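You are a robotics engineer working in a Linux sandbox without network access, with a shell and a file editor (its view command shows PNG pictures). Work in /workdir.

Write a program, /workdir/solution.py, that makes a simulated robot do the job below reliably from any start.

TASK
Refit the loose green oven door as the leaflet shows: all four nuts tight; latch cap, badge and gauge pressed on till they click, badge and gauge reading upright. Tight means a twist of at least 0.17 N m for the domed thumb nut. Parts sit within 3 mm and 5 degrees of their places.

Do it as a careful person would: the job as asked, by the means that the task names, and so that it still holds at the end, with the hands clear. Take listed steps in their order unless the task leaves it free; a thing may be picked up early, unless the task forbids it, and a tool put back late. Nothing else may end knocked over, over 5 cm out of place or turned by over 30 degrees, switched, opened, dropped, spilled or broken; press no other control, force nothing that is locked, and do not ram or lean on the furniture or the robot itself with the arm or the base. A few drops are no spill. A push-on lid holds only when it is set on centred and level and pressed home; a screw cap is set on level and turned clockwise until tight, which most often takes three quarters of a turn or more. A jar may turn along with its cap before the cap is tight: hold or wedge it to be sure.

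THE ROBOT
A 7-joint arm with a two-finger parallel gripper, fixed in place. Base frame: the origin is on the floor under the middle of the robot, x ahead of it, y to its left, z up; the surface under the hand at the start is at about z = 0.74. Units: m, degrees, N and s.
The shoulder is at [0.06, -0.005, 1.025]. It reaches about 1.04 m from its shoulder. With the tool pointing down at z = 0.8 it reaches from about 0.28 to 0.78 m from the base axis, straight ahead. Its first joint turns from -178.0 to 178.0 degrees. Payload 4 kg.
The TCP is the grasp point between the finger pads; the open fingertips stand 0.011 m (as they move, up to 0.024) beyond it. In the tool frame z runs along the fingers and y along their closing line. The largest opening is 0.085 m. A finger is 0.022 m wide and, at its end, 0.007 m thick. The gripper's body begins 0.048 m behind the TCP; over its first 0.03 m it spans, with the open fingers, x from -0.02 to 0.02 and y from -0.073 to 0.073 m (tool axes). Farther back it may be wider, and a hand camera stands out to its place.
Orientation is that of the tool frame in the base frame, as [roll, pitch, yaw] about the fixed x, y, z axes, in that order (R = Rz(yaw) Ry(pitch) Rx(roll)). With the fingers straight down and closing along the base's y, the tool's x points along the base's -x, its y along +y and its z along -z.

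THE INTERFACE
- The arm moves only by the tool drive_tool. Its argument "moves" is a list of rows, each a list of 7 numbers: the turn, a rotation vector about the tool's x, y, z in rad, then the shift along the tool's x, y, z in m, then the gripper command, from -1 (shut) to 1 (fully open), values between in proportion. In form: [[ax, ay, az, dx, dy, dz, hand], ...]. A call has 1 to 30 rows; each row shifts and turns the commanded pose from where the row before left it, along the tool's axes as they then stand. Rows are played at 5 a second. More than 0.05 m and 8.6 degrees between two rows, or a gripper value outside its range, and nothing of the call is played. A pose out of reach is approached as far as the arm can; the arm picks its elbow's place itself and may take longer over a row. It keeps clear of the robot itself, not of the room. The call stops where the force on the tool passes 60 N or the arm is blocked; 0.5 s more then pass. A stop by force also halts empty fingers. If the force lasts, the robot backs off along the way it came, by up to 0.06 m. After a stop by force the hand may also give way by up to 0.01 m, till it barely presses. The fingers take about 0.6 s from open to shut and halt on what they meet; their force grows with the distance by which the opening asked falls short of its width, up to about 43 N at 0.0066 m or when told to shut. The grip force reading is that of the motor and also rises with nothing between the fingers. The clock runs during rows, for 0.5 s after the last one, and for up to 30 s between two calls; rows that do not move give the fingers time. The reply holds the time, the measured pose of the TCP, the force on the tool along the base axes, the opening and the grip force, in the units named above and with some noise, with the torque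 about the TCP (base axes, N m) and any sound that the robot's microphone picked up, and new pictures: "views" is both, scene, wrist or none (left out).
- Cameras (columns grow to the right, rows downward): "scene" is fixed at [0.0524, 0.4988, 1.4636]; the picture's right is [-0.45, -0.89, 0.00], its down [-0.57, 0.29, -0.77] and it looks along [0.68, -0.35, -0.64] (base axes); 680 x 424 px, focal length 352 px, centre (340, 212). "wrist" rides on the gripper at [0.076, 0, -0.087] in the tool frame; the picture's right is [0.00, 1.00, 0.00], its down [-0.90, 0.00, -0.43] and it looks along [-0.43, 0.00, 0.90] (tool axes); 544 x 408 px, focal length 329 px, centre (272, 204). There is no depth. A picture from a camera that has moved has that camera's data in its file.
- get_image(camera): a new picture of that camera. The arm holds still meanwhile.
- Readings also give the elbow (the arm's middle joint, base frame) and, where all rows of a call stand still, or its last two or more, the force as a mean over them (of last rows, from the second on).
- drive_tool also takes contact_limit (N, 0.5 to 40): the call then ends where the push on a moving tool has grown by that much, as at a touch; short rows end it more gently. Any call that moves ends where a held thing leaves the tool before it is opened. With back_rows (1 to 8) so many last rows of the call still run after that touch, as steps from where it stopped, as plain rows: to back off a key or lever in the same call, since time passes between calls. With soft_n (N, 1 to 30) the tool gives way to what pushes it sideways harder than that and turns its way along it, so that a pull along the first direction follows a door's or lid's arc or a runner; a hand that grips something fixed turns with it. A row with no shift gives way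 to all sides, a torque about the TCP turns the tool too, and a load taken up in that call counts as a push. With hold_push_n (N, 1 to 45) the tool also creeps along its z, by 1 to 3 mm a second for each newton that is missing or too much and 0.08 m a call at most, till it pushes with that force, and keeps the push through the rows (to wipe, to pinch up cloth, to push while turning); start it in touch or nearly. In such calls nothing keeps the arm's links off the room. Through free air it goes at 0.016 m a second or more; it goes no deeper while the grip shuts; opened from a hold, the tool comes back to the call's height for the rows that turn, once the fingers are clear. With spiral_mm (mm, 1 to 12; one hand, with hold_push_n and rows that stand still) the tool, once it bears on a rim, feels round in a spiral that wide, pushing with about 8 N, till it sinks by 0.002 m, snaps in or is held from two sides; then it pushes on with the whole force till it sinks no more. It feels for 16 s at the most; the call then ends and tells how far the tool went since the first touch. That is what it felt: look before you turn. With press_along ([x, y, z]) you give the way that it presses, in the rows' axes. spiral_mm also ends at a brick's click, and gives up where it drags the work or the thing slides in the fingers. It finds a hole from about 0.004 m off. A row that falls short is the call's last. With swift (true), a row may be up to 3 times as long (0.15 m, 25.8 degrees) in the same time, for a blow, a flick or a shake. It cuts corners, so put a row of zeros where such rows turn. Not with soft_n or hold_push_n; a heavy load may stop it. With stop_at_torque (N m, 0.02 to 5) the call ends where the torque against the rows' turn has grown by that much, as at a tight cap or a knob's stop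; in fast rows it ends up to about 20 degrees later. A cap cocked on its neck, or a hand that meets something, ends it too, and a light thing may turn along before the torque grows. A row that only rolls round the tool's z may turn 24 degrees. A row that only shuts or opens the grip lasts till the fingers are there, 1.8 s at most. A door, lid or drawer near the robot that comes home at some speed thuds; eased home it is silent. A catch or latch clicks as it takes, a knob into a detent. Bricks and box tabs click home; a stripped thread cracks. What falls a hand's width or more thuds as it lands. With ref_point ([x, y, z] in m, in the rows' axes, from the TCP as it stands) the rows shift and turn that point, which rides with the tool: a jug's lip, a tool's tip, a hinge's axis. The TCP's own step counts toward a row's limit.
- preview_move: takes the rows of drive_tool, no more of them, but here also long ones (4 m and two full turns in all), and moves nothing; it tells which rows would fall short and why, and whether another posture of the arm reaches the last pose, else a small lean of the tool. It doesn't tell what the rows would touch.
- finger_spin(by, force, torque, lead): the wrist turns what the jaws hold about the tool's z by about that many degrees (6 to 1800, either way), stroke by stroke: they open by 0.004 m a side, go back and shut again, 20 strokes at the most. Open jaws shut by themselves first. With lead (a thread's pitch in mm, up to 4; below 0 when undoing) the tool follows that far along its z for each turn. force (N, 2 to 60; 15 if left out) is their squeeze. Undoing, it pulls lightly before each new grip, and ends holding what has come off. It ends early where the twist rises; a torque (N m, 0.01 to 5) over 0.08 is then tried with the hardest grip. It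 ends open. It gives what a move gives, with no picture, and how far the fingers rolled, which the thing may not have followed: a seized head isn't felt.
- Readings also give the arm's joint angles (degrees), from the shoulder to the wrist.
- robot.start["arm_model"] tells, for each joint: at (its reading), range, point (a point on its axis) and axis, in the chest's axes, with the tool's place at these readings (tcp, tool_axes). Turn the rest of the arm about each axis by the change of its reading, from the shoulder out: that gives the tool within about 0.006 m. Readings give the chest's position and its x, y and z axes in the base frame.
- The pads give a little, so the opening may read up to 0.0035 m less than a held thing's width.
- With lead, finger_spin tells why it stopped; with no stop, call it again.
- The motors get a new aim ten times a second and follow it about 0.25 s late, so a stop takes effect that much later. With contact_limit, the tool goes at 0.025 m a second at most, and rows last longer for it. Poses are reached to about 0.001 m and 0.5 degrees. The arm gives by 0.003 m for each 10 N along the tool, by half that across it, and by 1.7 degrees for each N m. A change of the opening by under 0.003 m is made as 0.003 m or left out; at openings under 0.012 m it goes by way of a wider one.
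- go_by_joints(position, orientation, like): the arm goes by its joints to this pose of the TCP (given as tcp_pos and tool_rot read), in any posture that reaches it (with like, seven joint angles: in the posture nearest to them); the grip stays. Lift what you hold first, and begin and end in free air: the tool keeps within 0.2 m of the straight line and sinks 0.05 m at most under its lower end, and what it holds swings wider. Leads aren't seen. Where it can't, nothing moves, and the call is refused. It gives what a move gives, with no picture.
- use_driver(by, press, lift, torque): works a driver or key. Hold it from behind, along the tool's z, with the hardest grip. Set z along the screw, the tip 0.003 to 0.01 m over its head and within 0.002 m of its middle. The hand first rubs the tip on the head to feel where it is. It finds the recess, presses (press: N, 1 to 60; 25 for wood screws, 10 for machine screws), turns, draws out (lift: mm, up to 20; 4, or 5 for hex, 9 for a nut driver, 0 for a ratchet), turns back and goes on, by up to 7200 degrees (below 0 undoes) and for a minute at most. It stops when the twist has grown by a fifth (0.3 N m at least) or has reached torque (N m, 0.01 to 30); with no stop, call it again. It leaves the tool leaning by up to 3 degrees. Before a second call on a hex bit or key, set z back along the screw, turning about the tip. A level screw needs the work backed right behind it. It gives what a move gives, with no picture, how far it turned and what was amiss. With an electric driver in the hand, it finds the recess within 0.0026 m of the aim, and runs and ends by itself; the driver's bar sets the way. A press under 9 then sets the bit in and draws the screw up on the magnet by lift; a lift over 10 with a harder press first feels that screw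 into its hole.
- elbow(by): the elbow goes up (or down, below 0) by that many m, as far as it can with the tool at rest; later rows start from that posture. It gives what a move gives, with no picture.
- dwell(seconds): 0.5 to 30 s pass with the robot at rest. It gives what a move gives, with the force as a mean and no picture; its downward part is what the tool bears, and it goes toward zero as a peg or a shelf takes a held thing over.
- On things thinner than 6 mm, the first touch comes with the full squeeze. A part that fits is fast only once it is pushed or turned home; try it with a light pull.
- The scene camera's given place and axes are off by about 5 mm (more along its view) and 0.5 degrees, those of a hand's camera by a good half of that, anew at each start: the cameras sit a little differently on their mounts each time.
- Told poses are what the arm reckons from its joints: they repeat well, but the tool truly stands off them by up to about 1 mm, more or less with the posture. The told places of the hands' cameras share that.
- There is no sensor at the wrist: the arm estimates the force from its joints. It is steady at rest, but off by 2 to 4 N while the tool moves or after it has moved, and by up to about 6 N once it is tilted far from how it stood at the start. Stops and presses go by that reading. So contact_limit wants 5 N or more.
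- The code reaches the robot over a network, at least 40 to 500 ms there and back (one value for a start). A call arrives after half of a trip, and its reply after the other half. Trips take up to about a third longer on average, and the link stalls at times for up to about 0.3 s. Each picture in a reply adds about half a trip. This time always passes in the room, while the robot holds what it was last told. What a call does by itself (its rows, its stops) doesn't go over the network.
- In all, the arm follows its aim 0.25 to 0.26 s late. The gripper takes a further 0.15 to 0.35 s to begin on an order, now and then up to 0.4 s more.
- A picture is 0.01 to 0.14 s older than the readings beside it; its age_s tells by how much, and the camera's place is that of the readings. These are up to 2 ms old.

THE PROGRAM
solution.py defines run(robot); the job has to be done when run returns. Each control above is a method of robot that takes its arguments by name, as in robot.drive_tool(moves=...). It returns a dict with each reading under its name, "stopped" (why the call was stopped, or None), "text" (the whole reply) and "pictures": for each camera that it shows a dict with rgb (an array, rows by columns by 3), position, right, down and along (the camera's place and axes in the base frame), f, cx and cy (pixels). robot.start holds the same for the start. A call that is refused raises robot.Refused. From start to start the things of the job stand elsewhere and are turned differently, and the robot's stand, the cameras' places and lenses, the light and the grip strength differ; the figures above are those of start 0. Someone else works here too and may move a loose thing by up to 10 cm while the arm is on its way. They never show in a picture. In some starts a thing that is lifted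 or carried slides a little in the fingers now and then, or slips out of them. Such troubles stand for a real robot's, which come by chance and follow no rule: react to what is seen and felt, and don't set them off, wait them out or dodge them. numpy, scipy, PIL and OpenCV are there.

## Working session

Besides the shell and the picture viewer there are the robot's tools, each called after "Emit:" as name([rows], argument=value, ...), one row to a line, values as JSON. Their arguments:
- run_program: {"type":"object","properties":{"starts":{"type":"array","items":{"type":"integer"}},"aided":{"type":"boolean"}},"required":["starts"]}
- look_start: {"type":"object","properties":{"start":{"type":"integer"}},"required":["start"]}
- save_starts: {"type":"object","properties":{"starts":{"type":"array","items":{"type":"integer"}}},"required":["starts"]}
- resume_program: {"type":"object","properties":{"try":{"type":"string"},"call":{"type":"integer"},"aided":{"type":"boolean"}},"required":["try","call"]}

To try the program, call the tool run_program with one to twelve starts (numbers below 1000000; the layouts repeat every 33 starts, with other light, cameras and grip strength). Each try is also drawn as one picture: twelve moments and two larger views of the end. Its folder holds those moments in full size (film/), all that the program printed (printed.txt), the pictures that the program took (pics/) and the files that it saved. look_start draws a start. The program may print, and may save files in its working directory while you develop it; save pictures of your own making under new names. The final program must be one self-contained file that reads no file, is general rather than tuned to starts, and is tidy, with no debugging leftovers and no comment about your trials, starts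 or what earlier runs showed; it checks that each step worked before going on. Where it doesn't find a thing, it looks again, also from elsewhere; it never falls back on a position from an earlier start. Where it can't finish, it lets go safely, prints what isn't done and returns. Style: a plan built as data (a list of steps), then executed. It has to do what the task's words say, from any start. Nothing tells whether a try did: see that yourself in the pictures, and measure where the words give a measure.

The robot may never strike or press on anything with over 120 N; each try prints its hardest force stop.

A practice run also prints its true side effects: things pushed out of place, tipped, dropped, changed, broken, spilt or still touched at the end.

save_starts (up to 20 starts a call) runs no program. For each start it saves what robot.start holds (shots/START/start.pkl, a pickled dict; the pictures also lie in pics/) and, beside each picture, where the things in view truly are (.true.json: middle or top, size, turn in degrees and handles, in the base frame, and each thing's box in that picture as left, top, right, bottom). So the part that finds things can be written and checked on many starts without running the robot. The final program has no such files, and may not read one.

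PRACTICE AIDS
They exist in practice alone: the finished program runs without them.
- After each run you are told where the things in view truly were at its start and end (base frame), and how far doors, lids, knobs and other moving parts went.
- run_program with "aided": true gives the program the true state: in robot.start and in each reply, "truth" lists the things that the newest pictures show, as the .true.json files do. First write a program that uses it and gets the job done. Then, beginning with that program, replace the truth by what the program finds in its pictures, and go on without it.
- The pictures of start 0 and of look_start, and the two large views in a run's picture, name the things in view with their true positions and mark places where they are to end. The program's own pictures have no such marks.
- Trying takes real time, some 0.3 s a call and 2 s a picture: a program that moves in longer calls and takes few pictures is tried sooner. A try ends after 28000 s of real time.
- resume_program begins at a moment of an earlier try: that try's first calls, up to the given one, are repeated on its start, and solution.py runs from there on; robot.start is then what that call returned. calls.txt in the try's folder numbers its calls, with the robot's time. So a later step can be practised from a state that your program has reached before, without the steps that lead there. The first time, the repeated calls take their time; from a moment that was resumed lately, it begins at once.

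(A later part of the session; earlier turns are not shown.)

View /workdir/tmp/m_scene0.png

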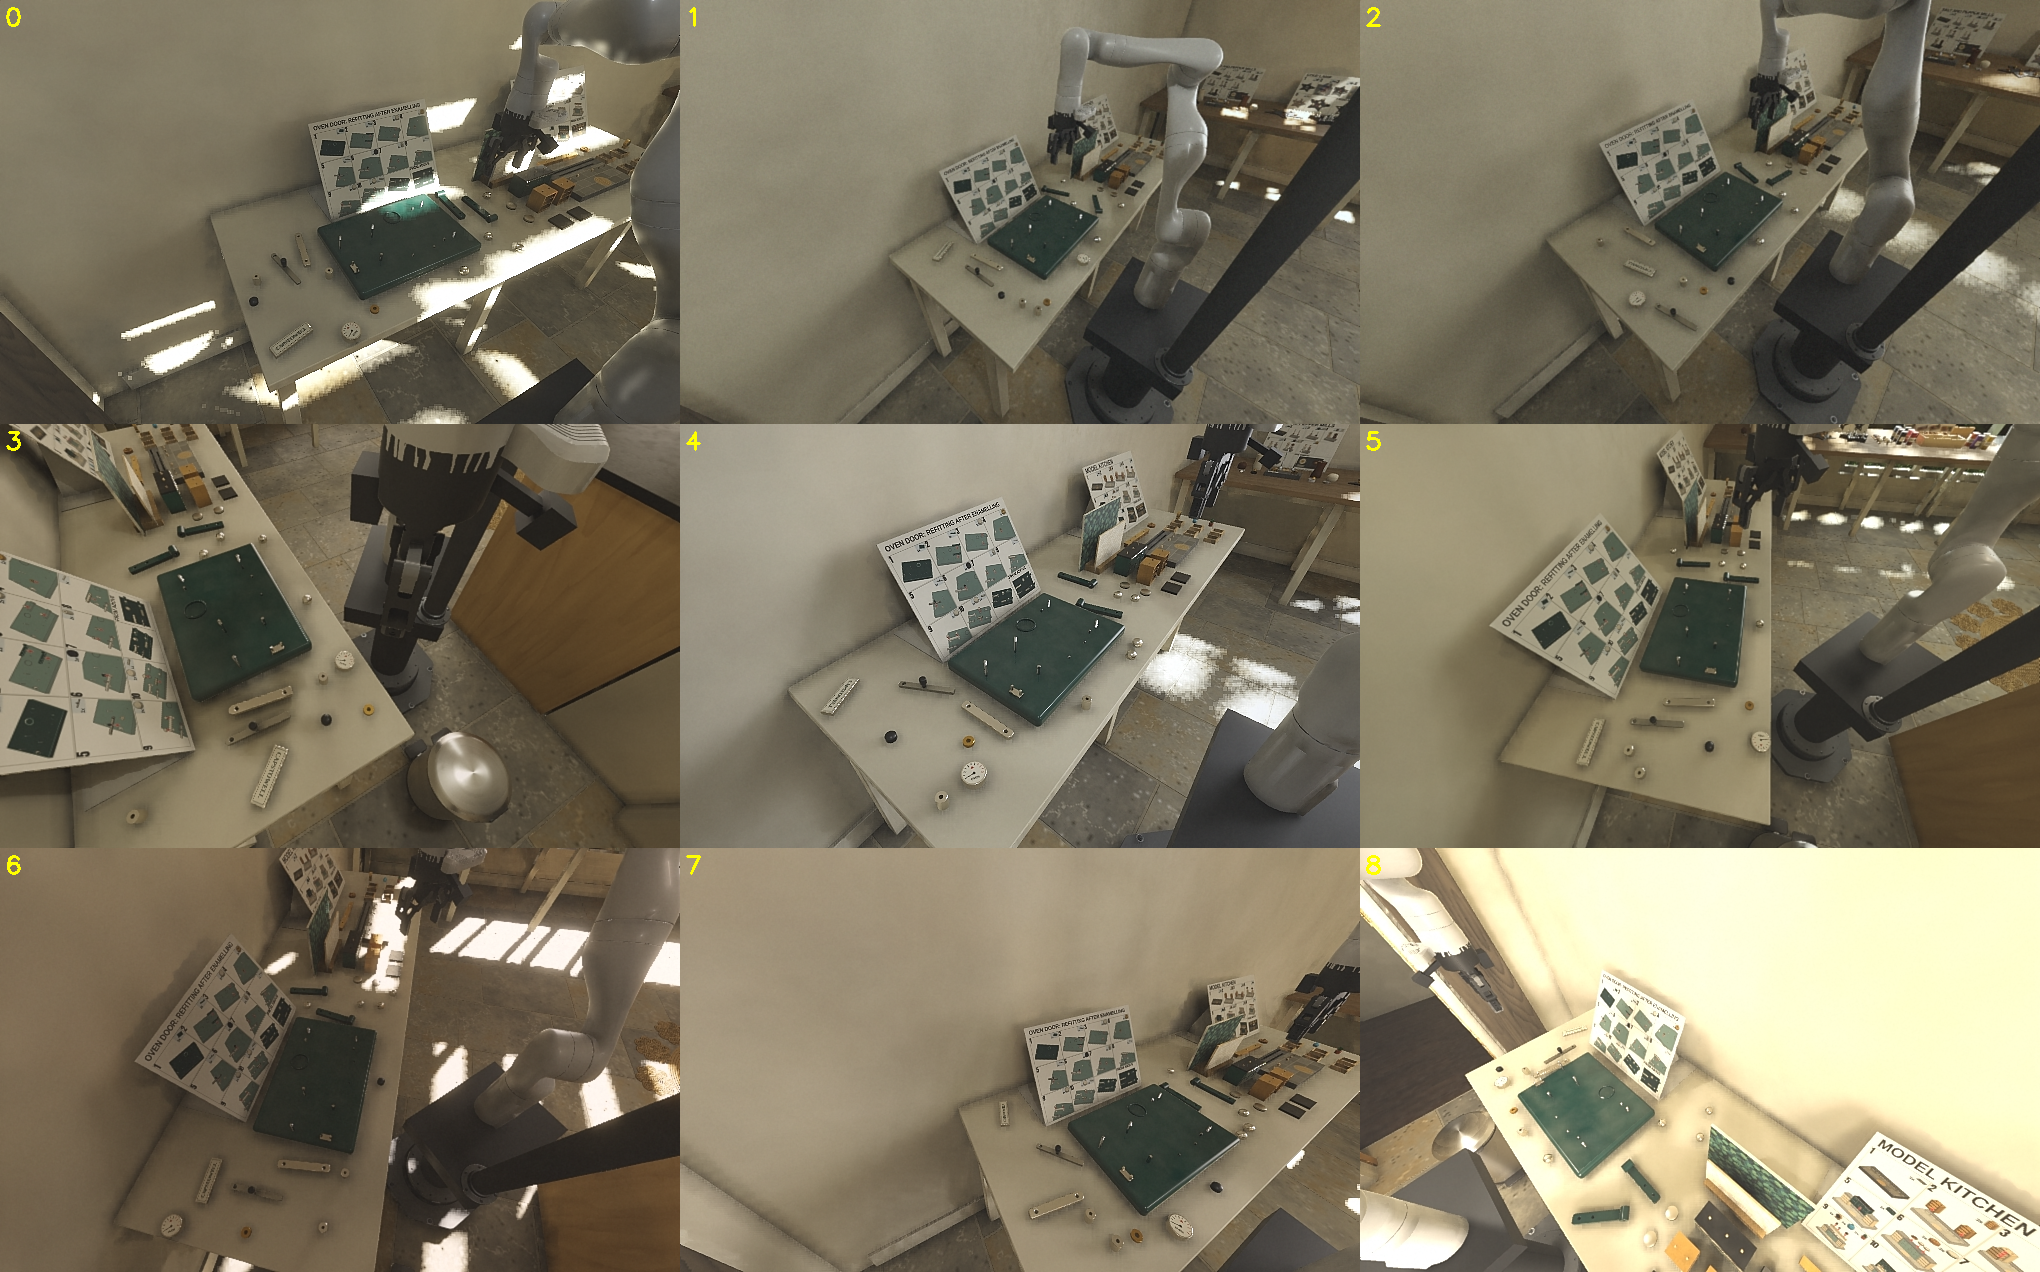

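View /workdir/tmp/m_wrist0.png

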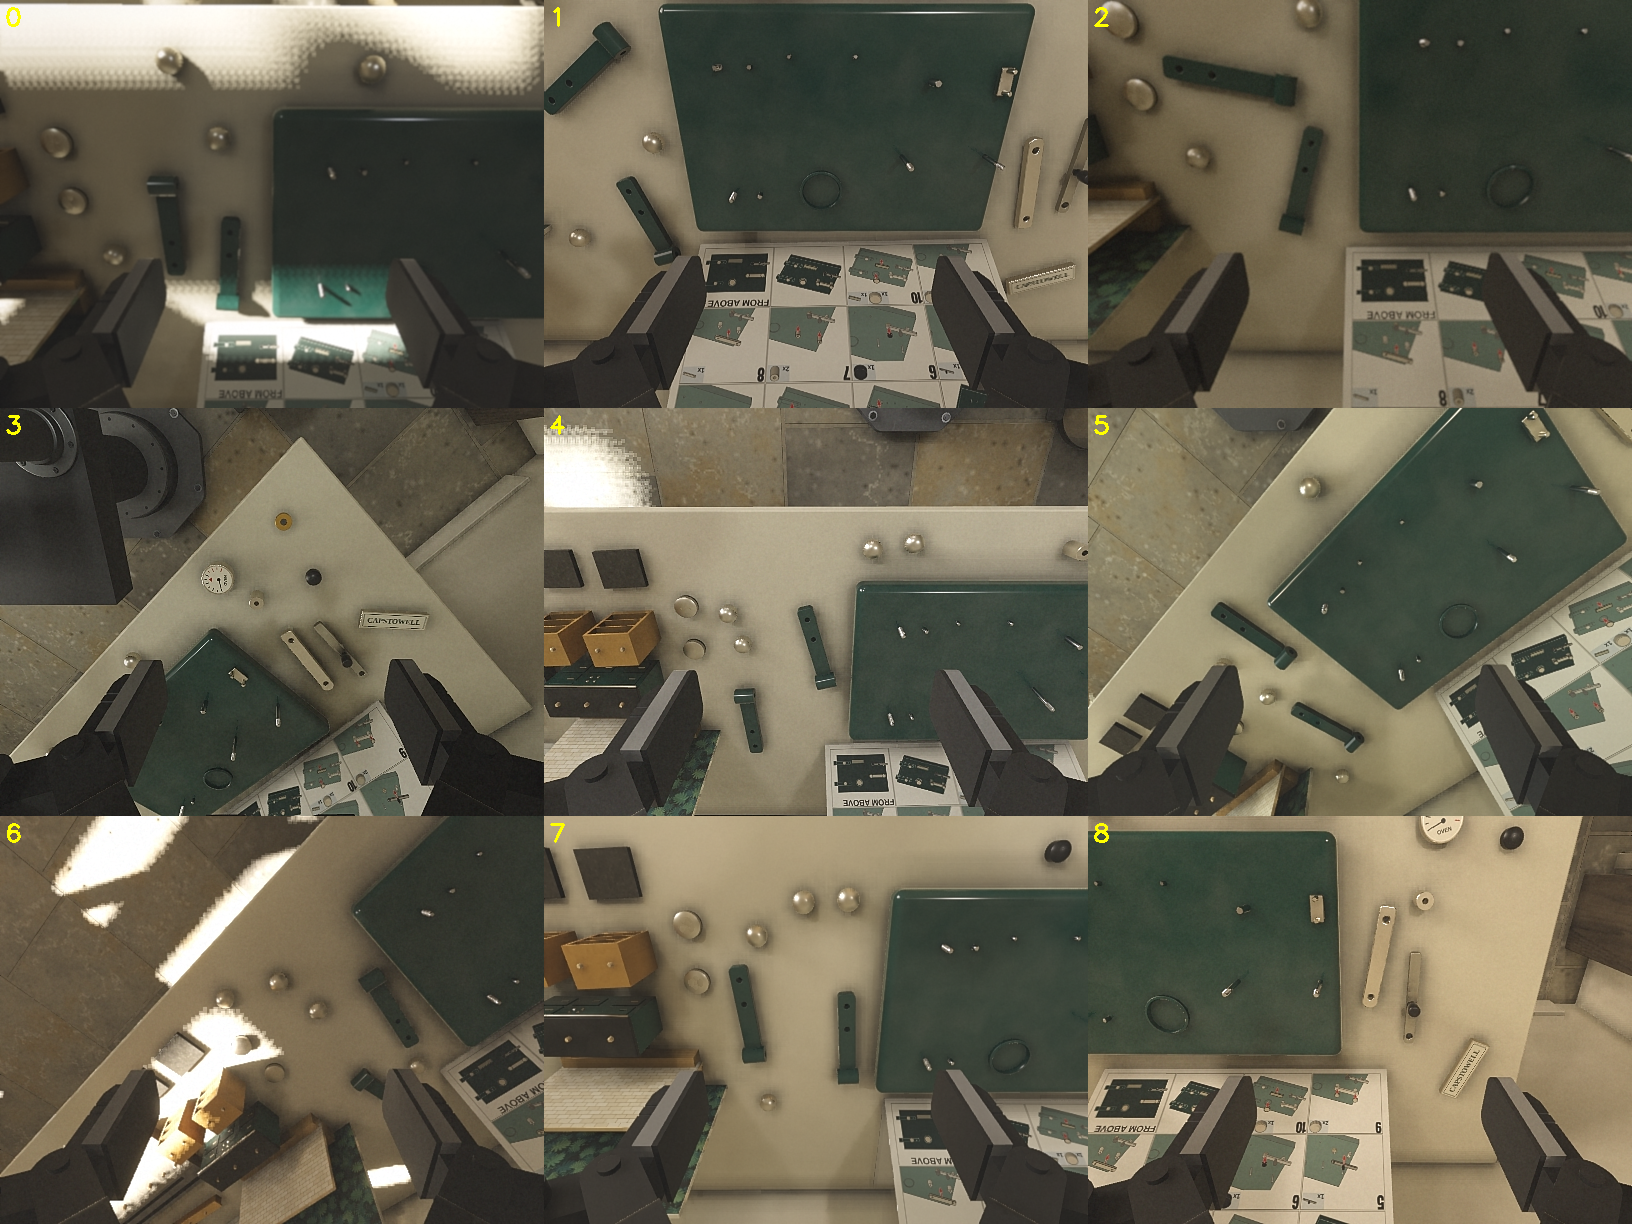

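Emit:
save_starts(starts=[20,21,22,23,24,25,26,27,28,29,30,31,32,33,34,35,36,37,38,39])

```text
shots/20: start.pkl, pics/000_scene.true.json, pics/000_wrist.true.json
shots/21: start.pkl, pics/000_scene.true.json, pics/000_wrist.true.json
shots/22: start.pkl, pics/000_scene.true.json, pics/000_wrist.true.json
shots/23: start.pkl, pics/000_scene.true.json, pics/000_wrist.true.json
shots/24: start.pkl, pics/000_scene.true.json, pics/000_wrist.true.json
shots/25: start.pkl, pics/000_scene.true.json, pics/000_wrist.true.json
shots/26: start.pkl, pics/000_scene.true.json, pics/000_wrist.true.json
shots/27: start.pkl, pics/000_scene.true.json, pics/000_wrist.true.json
shots/28: start.pkl, pics/000_scene.true.json, pics/000_wrist.true.json
shots/29: start.pkl, pics/000_scene.true.json, pics/000_wrist.true.json
shots/30: start.pkl, pics/000_scene.true.json, pics/000_wrist.true.json
shots/31: start.pkl, pics/000_scene.true.json, pics/000_wrist.true.json
shots/32: start.pkl, pics/000_scene.true.json, pics/000_wrist.true.json
shots/33: start.pkl, pics/000_scene.true.json, pics/000_wrist.true.json
shots/34: start.pkl, pics/000_scene.true.json, pics/000_wrist.true.json
shots/35: start.pkl, pics/000_scene.true.json, pics/000_wrist.true.json
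shots/36: start.pkl, pics/000_scene.true.json, pics/000_wrist.true.json
shots/37: start.pkl, pics/000_scene.true.json, pics/000_wrist.true.json
shots/38: start.pkl, pics/000_scene.true.json, pics/000_wrist.true.json
shots/39: start.pkl, pics/000_scene.true.json, pics/000_wrist.true.json
```

```bash
cd /workdir; mkdir -p dev; cat > dev/base.py <<'E'
import numpy as np, cv2, pickle
from scipy.spatial.transform import Rotation as Rot

def Rz(a):
    return Rot.from_euler('z', a, degrees=True).as_matrix()
DOWN = np.diag([-1., 1., -1.])
CAM_T = np.array([0.076, 0, -0.087])

class Arm:
    def __init__(s, robot):
        s.r = robot; s.last = robot.start; s.hand = 1.0; s.n = 0; s.log = []
    @property
    def p(s): return np.array(s.last['tcp_pos'], float)
    @property
    def R(s): return Rot.from_euler('xyz', s.last['tool_rot'], degrees=True).as_matrix()
    def rows(s, p, R, step=0.045, turn=8.0):
        p0, R0 = s.p, s.R
        rv = Rot.from_matrix(R0.T @ R).as_rotvec()
        n = int(max(1, np.ceil(np.linalg.norm(p - p0) / step), np.ceil(np.degrees(np.linalg.norm(rv)) / turn)))
        out = []; Rc = R0
        for i in range(n):
            out.append([*(rv / n), *(Rc.T @ (p - p0) / n), s.hand])
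            Rc = Rc @ Rot.from_rotvec(rv / n).as_matrix()
        return [[float(v) for v in r] for r in out]
    def go(s, p, R, step=0.045, turn=8.0, still=0, **kw):
        rows = s.rows(np.array(p, float), R, step, turn) + [[0,0,0,0,0,0,s.hand]]*still
        while len(rows) > 30:
            s.last = s.r.drive_tool(moves=rows[:30]); rows = rows[30:]
        s.last = s.r.drive_tool(moves=rows, **kw)
        if s.last['stopped']: print('STOP', s.last['stopped'])
        return s.last
E
cat dev/base.py > solution.py; cat >> solution.py <<'E'

def run(robot):
    a = Arm(robot)
    print(robot.start['text'])
    L = [t for t in robot.start['truth'] if t['name']=='leaflet'][0]
    c = np.array(L['centre']); 
    tilt = np.arctan2(0.265,0.193)
    up = np.array([np.cos(tilt),0,np.sin(tilt)]); nrm = np.array([-np.sin(tilt),0,np.cos(tilt)])
    R = Rot.from_euler('y', -(np.degrees(tilt)-25.5), degrees=True).as_matrix() @ DOWN
    def view(u,v,d):
        cam = c + u*np.array([0,-1,0]) + v*up + d*nrm
        r = a.go(cam - R@CAM_T, R, still=1, views='wrist')
        print(r['text'])
    view(0,0.05,0.36)
    for v in (0.11,0.02,-0.07):
        for u in ((-0.15,-0.05,0.05,0.15) if v!=0.02 else (0.15,0.05,-0.05,-0.15)):
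            view(u,v,0.175)
E
```

```text
(no output)
```

Emit:
run_program(starts=[1], aided=true)

```text
start 1: the program ran to its end; ended at 22 s after 13 calls; force stops 0; side effects: none; picture: runs/004_start1/film.png
truly, at the start (base frame, m): hinge strap middle [0.408, -0.333, 0.751], turned 126.0 degrees; hinge strap middle [0.605, -0.298, 0.751], turned 17.0 degrees; handle pillar middle [0.344, 0.278, 0.753], turned -140.0 degrees; handle pillar middle [0.293, 0.268, 0.753], turned 150.0 degrees; handle bar middle [0.549, 0.226, 0.745], turned -171.0 degrees; latch bush middle [0.292, 0.223, 0.744], turned -121.0 degrees; latch bar middle [0.526, 0.283, 0.757], turned 0.0 degrees; domed thumb nut middle [0.3, -0.123, 0.749], turned -50.0 degrees; domed thumb nut middle [0.491, -0.268, 0.749], turned -9.0 degrees; domed thumb nut middle [0.632, -0.406, 0.749], turned 69.0 degrees; latch cap middle [0.415, 0.293, 0.747], turned -110.0 degrees; name badge middle [0.708, 0.289, 0.745], turned 109.0 degrees; heat gauge middle [0.291, 0.006, 0.749], turned -60.0 degrees; loose oven door middle [0.475, -0.03, 0.78], turned -90.0 degrees; leaflet middle [0.735, -0.02, 0.873], turned -89.0 degrees
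truly, at the end (base frame, m): hinge strap middle [0.408, -0.333, 0.751], turned 126.0 degrees; hinge strap middle [0.605, -0.298, 0.751], turned 17.0 degrees; handle pillar middle [0.344, 0.278, 0.753], turned -140.0 degrees; handle pillar middle [0.293, 0.268, 0.753], turned 150.0 degrees; handle bar middle [0.549, 0.226, 0.745], turned -171.0 degrees; latch bush middle [0.292, 0.223, 0.744], turned -121.0 degrees; latch bar middle [0.526, 0.283, 0.757], turned 0.0 degrees; domed thumb nut middle [0.3, -0.123, 0.749], turned -50.0 degrees; latch cap middle [0.415, 0.293, 0.747], turned -110.0 degrees; name badge middle [0.708, 0.289, 0.745], turned 109.0 degrees; heat gauge middle [0.291, 0.006, 0.749], turned -60.0 degrees; leaflet middle [0.735, -0.02, 0.873], turned -89.0 degrees; loose oven door middle [0.475, -0.03, 0.78], turned -90.0 degrees; model wallpaper wall middle [0.616, -0.565, 0.843], turned -90.0 degrees; model tile panel middle [0.571, -0.565, 0.81], turned -90.0 degrees; slotted panel stand middle [0.592, -0.565, 0.752], turned -90.0 degrees
l_rot: [179.9, 28.7, 179.9]
force: [0.9, -0.6, -0.1]
ft_torque: [0.14, 0.28, 0.02]
grip_width: 0.0852
grip_force: 0.0
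joint angles: [143.9, -56.3, 101.6, 87.3, 78.0, 62.6, 127.7]
elbow: [0.348, -0.194, 1.2629]
joints allow a turn about the tool's z of: [350.0, -40.0]
chest position: [0.0001, 0.0002, 1.0247]
chest axes: [[1.0, 0.0, 0.0], [0.0, 1.0, 0.0], [0.0, 0.0, 1.0]]
t: 15.5
tcp_pos: [0.7139, 0.1297, 0.9524]
tool_rot: [179.8, 28.4, 179.6]
force: [3.3, -1.5, -0.8]
ft_torque: [0.34, 0.4, -0.06]
grip_width: 0.0852
grip_force: 0.1
joint angles: [157.1, -55.6, 105.3, 83.4, 78.2, 65.3, 119.6]
elbow: [0.382, -0.121, 1.268]
joints allow a turn about the tool's z of: [310.0, -50.0]
chest position: [0.0002, 0.0002, 1.0247]
chest axes: [[1.0, 0.0001, -0.0001], [-0.0001, 1.0, 0.0], [0.0001, 0.0, 1.0]]
t: 17.0
tcp_pos: [0.6601, 0.1294, 0.8794]
tool_rot: [179.7, 28.4, -179.9]
force: [2.2, -0.6, 0.6]
ft_torque: [0.22, 0.37, 0.01]
grip_width: 0.0852
grip_force: 0.1
joint angles: [154.8, -56.7, 109.0, 99.9, 87.6, 58.2, 103.9]
elbow: [0.381, -0.1361, 1.2609]
joints allow a turn about the tool's z of: [290.0, -70.0]
chest position: [0.0001, 0.0002, 1.0247]
chest axes: [[1.0, 0.0, 0.0], [0.0, 1.0, 0.0], [0.0, 0.0, 1.0]]
t: 18.6
tcp_pos: [0.6606, 0.0302, 0.8793]
tool_rot: [-179.8, 28.7, -179.8]
force: [3.7, 1.0, 0.8]
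ft_torque: [0.01, 0.49, -0.16]
grip_width: 0.0852
grip_force: 0.1
joint angles: [141.3, -56.2, 107.6, 103.4, 87.3, 53.6, 112.8]
elbow: [0.339, -0.2059, 1.264]
joints allow a turn about the tool's z of: [340.0, -60.0]
chest position: [0.0001, 0.0002, 1.0247]
chest axes: [[1.0, -0.0001, 0.0], [0.0001, 1.0, 0.0], [0.0, 0.0, 1.0]]
t: 20.2
tcp_pos: [0.6606, -0.0702, 0.879]
tool_rot: [180.0, 28.3, 180.0]
force: [1.6, 1.0, 1.3]
ft_torque: [-0.01, 0.44, -0.41]
grip_width: 0.0852
grip_force: 0.1
joint angles: [128.5, -58.6, 105.0, 102.2, 84.4, 51.5, 126.9]
elbow: [0.2921, -0.2709, 1.2492]
joints allow a turn about the tool's z of: [360.0, -40.0]
chest position: [0.0001, 0.0002, 1.0247]
chest axes: [[1.0, -0.0001, 0.0], [0.0001, 1.0, 0.0], [0.0, 0.0, 1.0]]
t: 21.9
tcp_pos: [0.6607, -0.1697, 0.8791]
tool_rot: [-179.9, 28.3, 180.0]
force: [1.3, 0.8, -1.1]
ft_torque: [-0.11, 0.0, -0.07]
grip_width: 0.0852
grip_force: 0.0
joint angles: [118.4, -62.6, 102.5, 96.9, 80.4, 51.7, 143.4]
elbow: [0.2481, -0.3201, 1.2239]
joints allow a turn about the tool's z of: [360.0, -30.0]
chest position: [0.0001, 0.0002, 1.0247]
chest axes: [[1.0, 0.0, 0.0], [0.0, 1.0, 0.0], [0.0, 0.0, 1.0]]
```

```bash
cd /workdir; ls -R runs/004_start1 | head -70; cat runs/004_start1/calls.txt | head; python3 - <<'E'
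import cv2,glob,numpy as np
fs=sorted(glob.glob('/workdir/runs/004_start1/pics/*wrist.png'))
print(fs)
ims=[cv2.rotate(cv2.imread(f),cv2.ROTATE_180) for f in fs]
cv2.imwrite('/workdir/tmp/l0.png',cv2.resize(ims[-13],None,fx=2.5,fy=2.5,interpolation=cv2.INTER_CUBIC))
for k in range(3):
    r=ims[-12+4*k:][:4]
    if k==1: r=r[::-1]
    r=[cv2.resize(i[60:408,90:454],None,fx=2.4,fy=2.4,interpolation=cv2.INTER_CUBIC) for i in r]
    cv2.imwrite(f'/workdir/tmp/l{k+1}.png',np.vstack([np.hstack(r[:2]),np.hstack(r[2:])]))
E
```

```text
runs/004_start1:
calls.txt
film
film.png
pics
printed.txt
solution.py

runs/004_start1/film:
00_0s.png
01_0s.png
02_5s.png
03_5s.png
04_5s.png
05_10s.png
06_10s.png
07_17s.png
08_17s.png
09_17s.png
10_22s.png
11_22s.png

runs/004_start1/pics:
000_scene.json
000_scene.png
000_wrist.json
000_wrist.png
001_wrist.json
001_wrist.png
002_wrist.json
002_wrist.png
003_wrist.json
003_wrist.png
005_wrist.json
005_wrist.png
006_wrist.json
006_wrist.png
007_wrist.json
007_wrist.png
009_wrist.json
009_wrist.png
010_wrist.json
010_wrist.png
011_wrist.json
011_wrist.png
012_wrist.json
012_wrist.png
014_wrist.json
014_wrist.png
015_wrist.json
015_wrist.png
016_wrist.json
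016_wrist.png
1 1.6 s drive_tool
2 3.8 s drive_tool
3 5.5 s drive_tool
4 7.2 s drive_tool
5 8.9 s drive_tool
6 10.5 s drive_tool
7 12.2 s drive_tool
8 13.9 s drive_tool
9 15.5 s drive_tool
10 17.0 s drive_tool
['/workdir/runs/004_start1/pics/000_wrist.png', '/workdir/runs/004_start1/pics/001_wrist.png', '/workdir/runs/004_start1/pics/002_wrist.png', '/workdir/runs/004_start1/pics/003_wrist.png', '/workdir/runs/004_start1/pics/005_wrist.png', '/workdir/runs/004_start1/pics/006_wrist.png', '/workdir/runs/004_start1/pics/007_wrist.png', '/workdir/runs/004_start1/pics/009_wrist.png', '/workdir/runs/004_start1/pics/010_wrist.png', '/workdir/runs/004_start1/pics/011_wrist.png', '/workdir/runs/004_start1/pics/012_wrist.png', '/workdir/runs/004_start1/pics/014_wrist.png', '/workdir/runs/004_start1/pics/015_wrist.png', '/workdir/runs/004_start1/pics/016_wrist.png']
```

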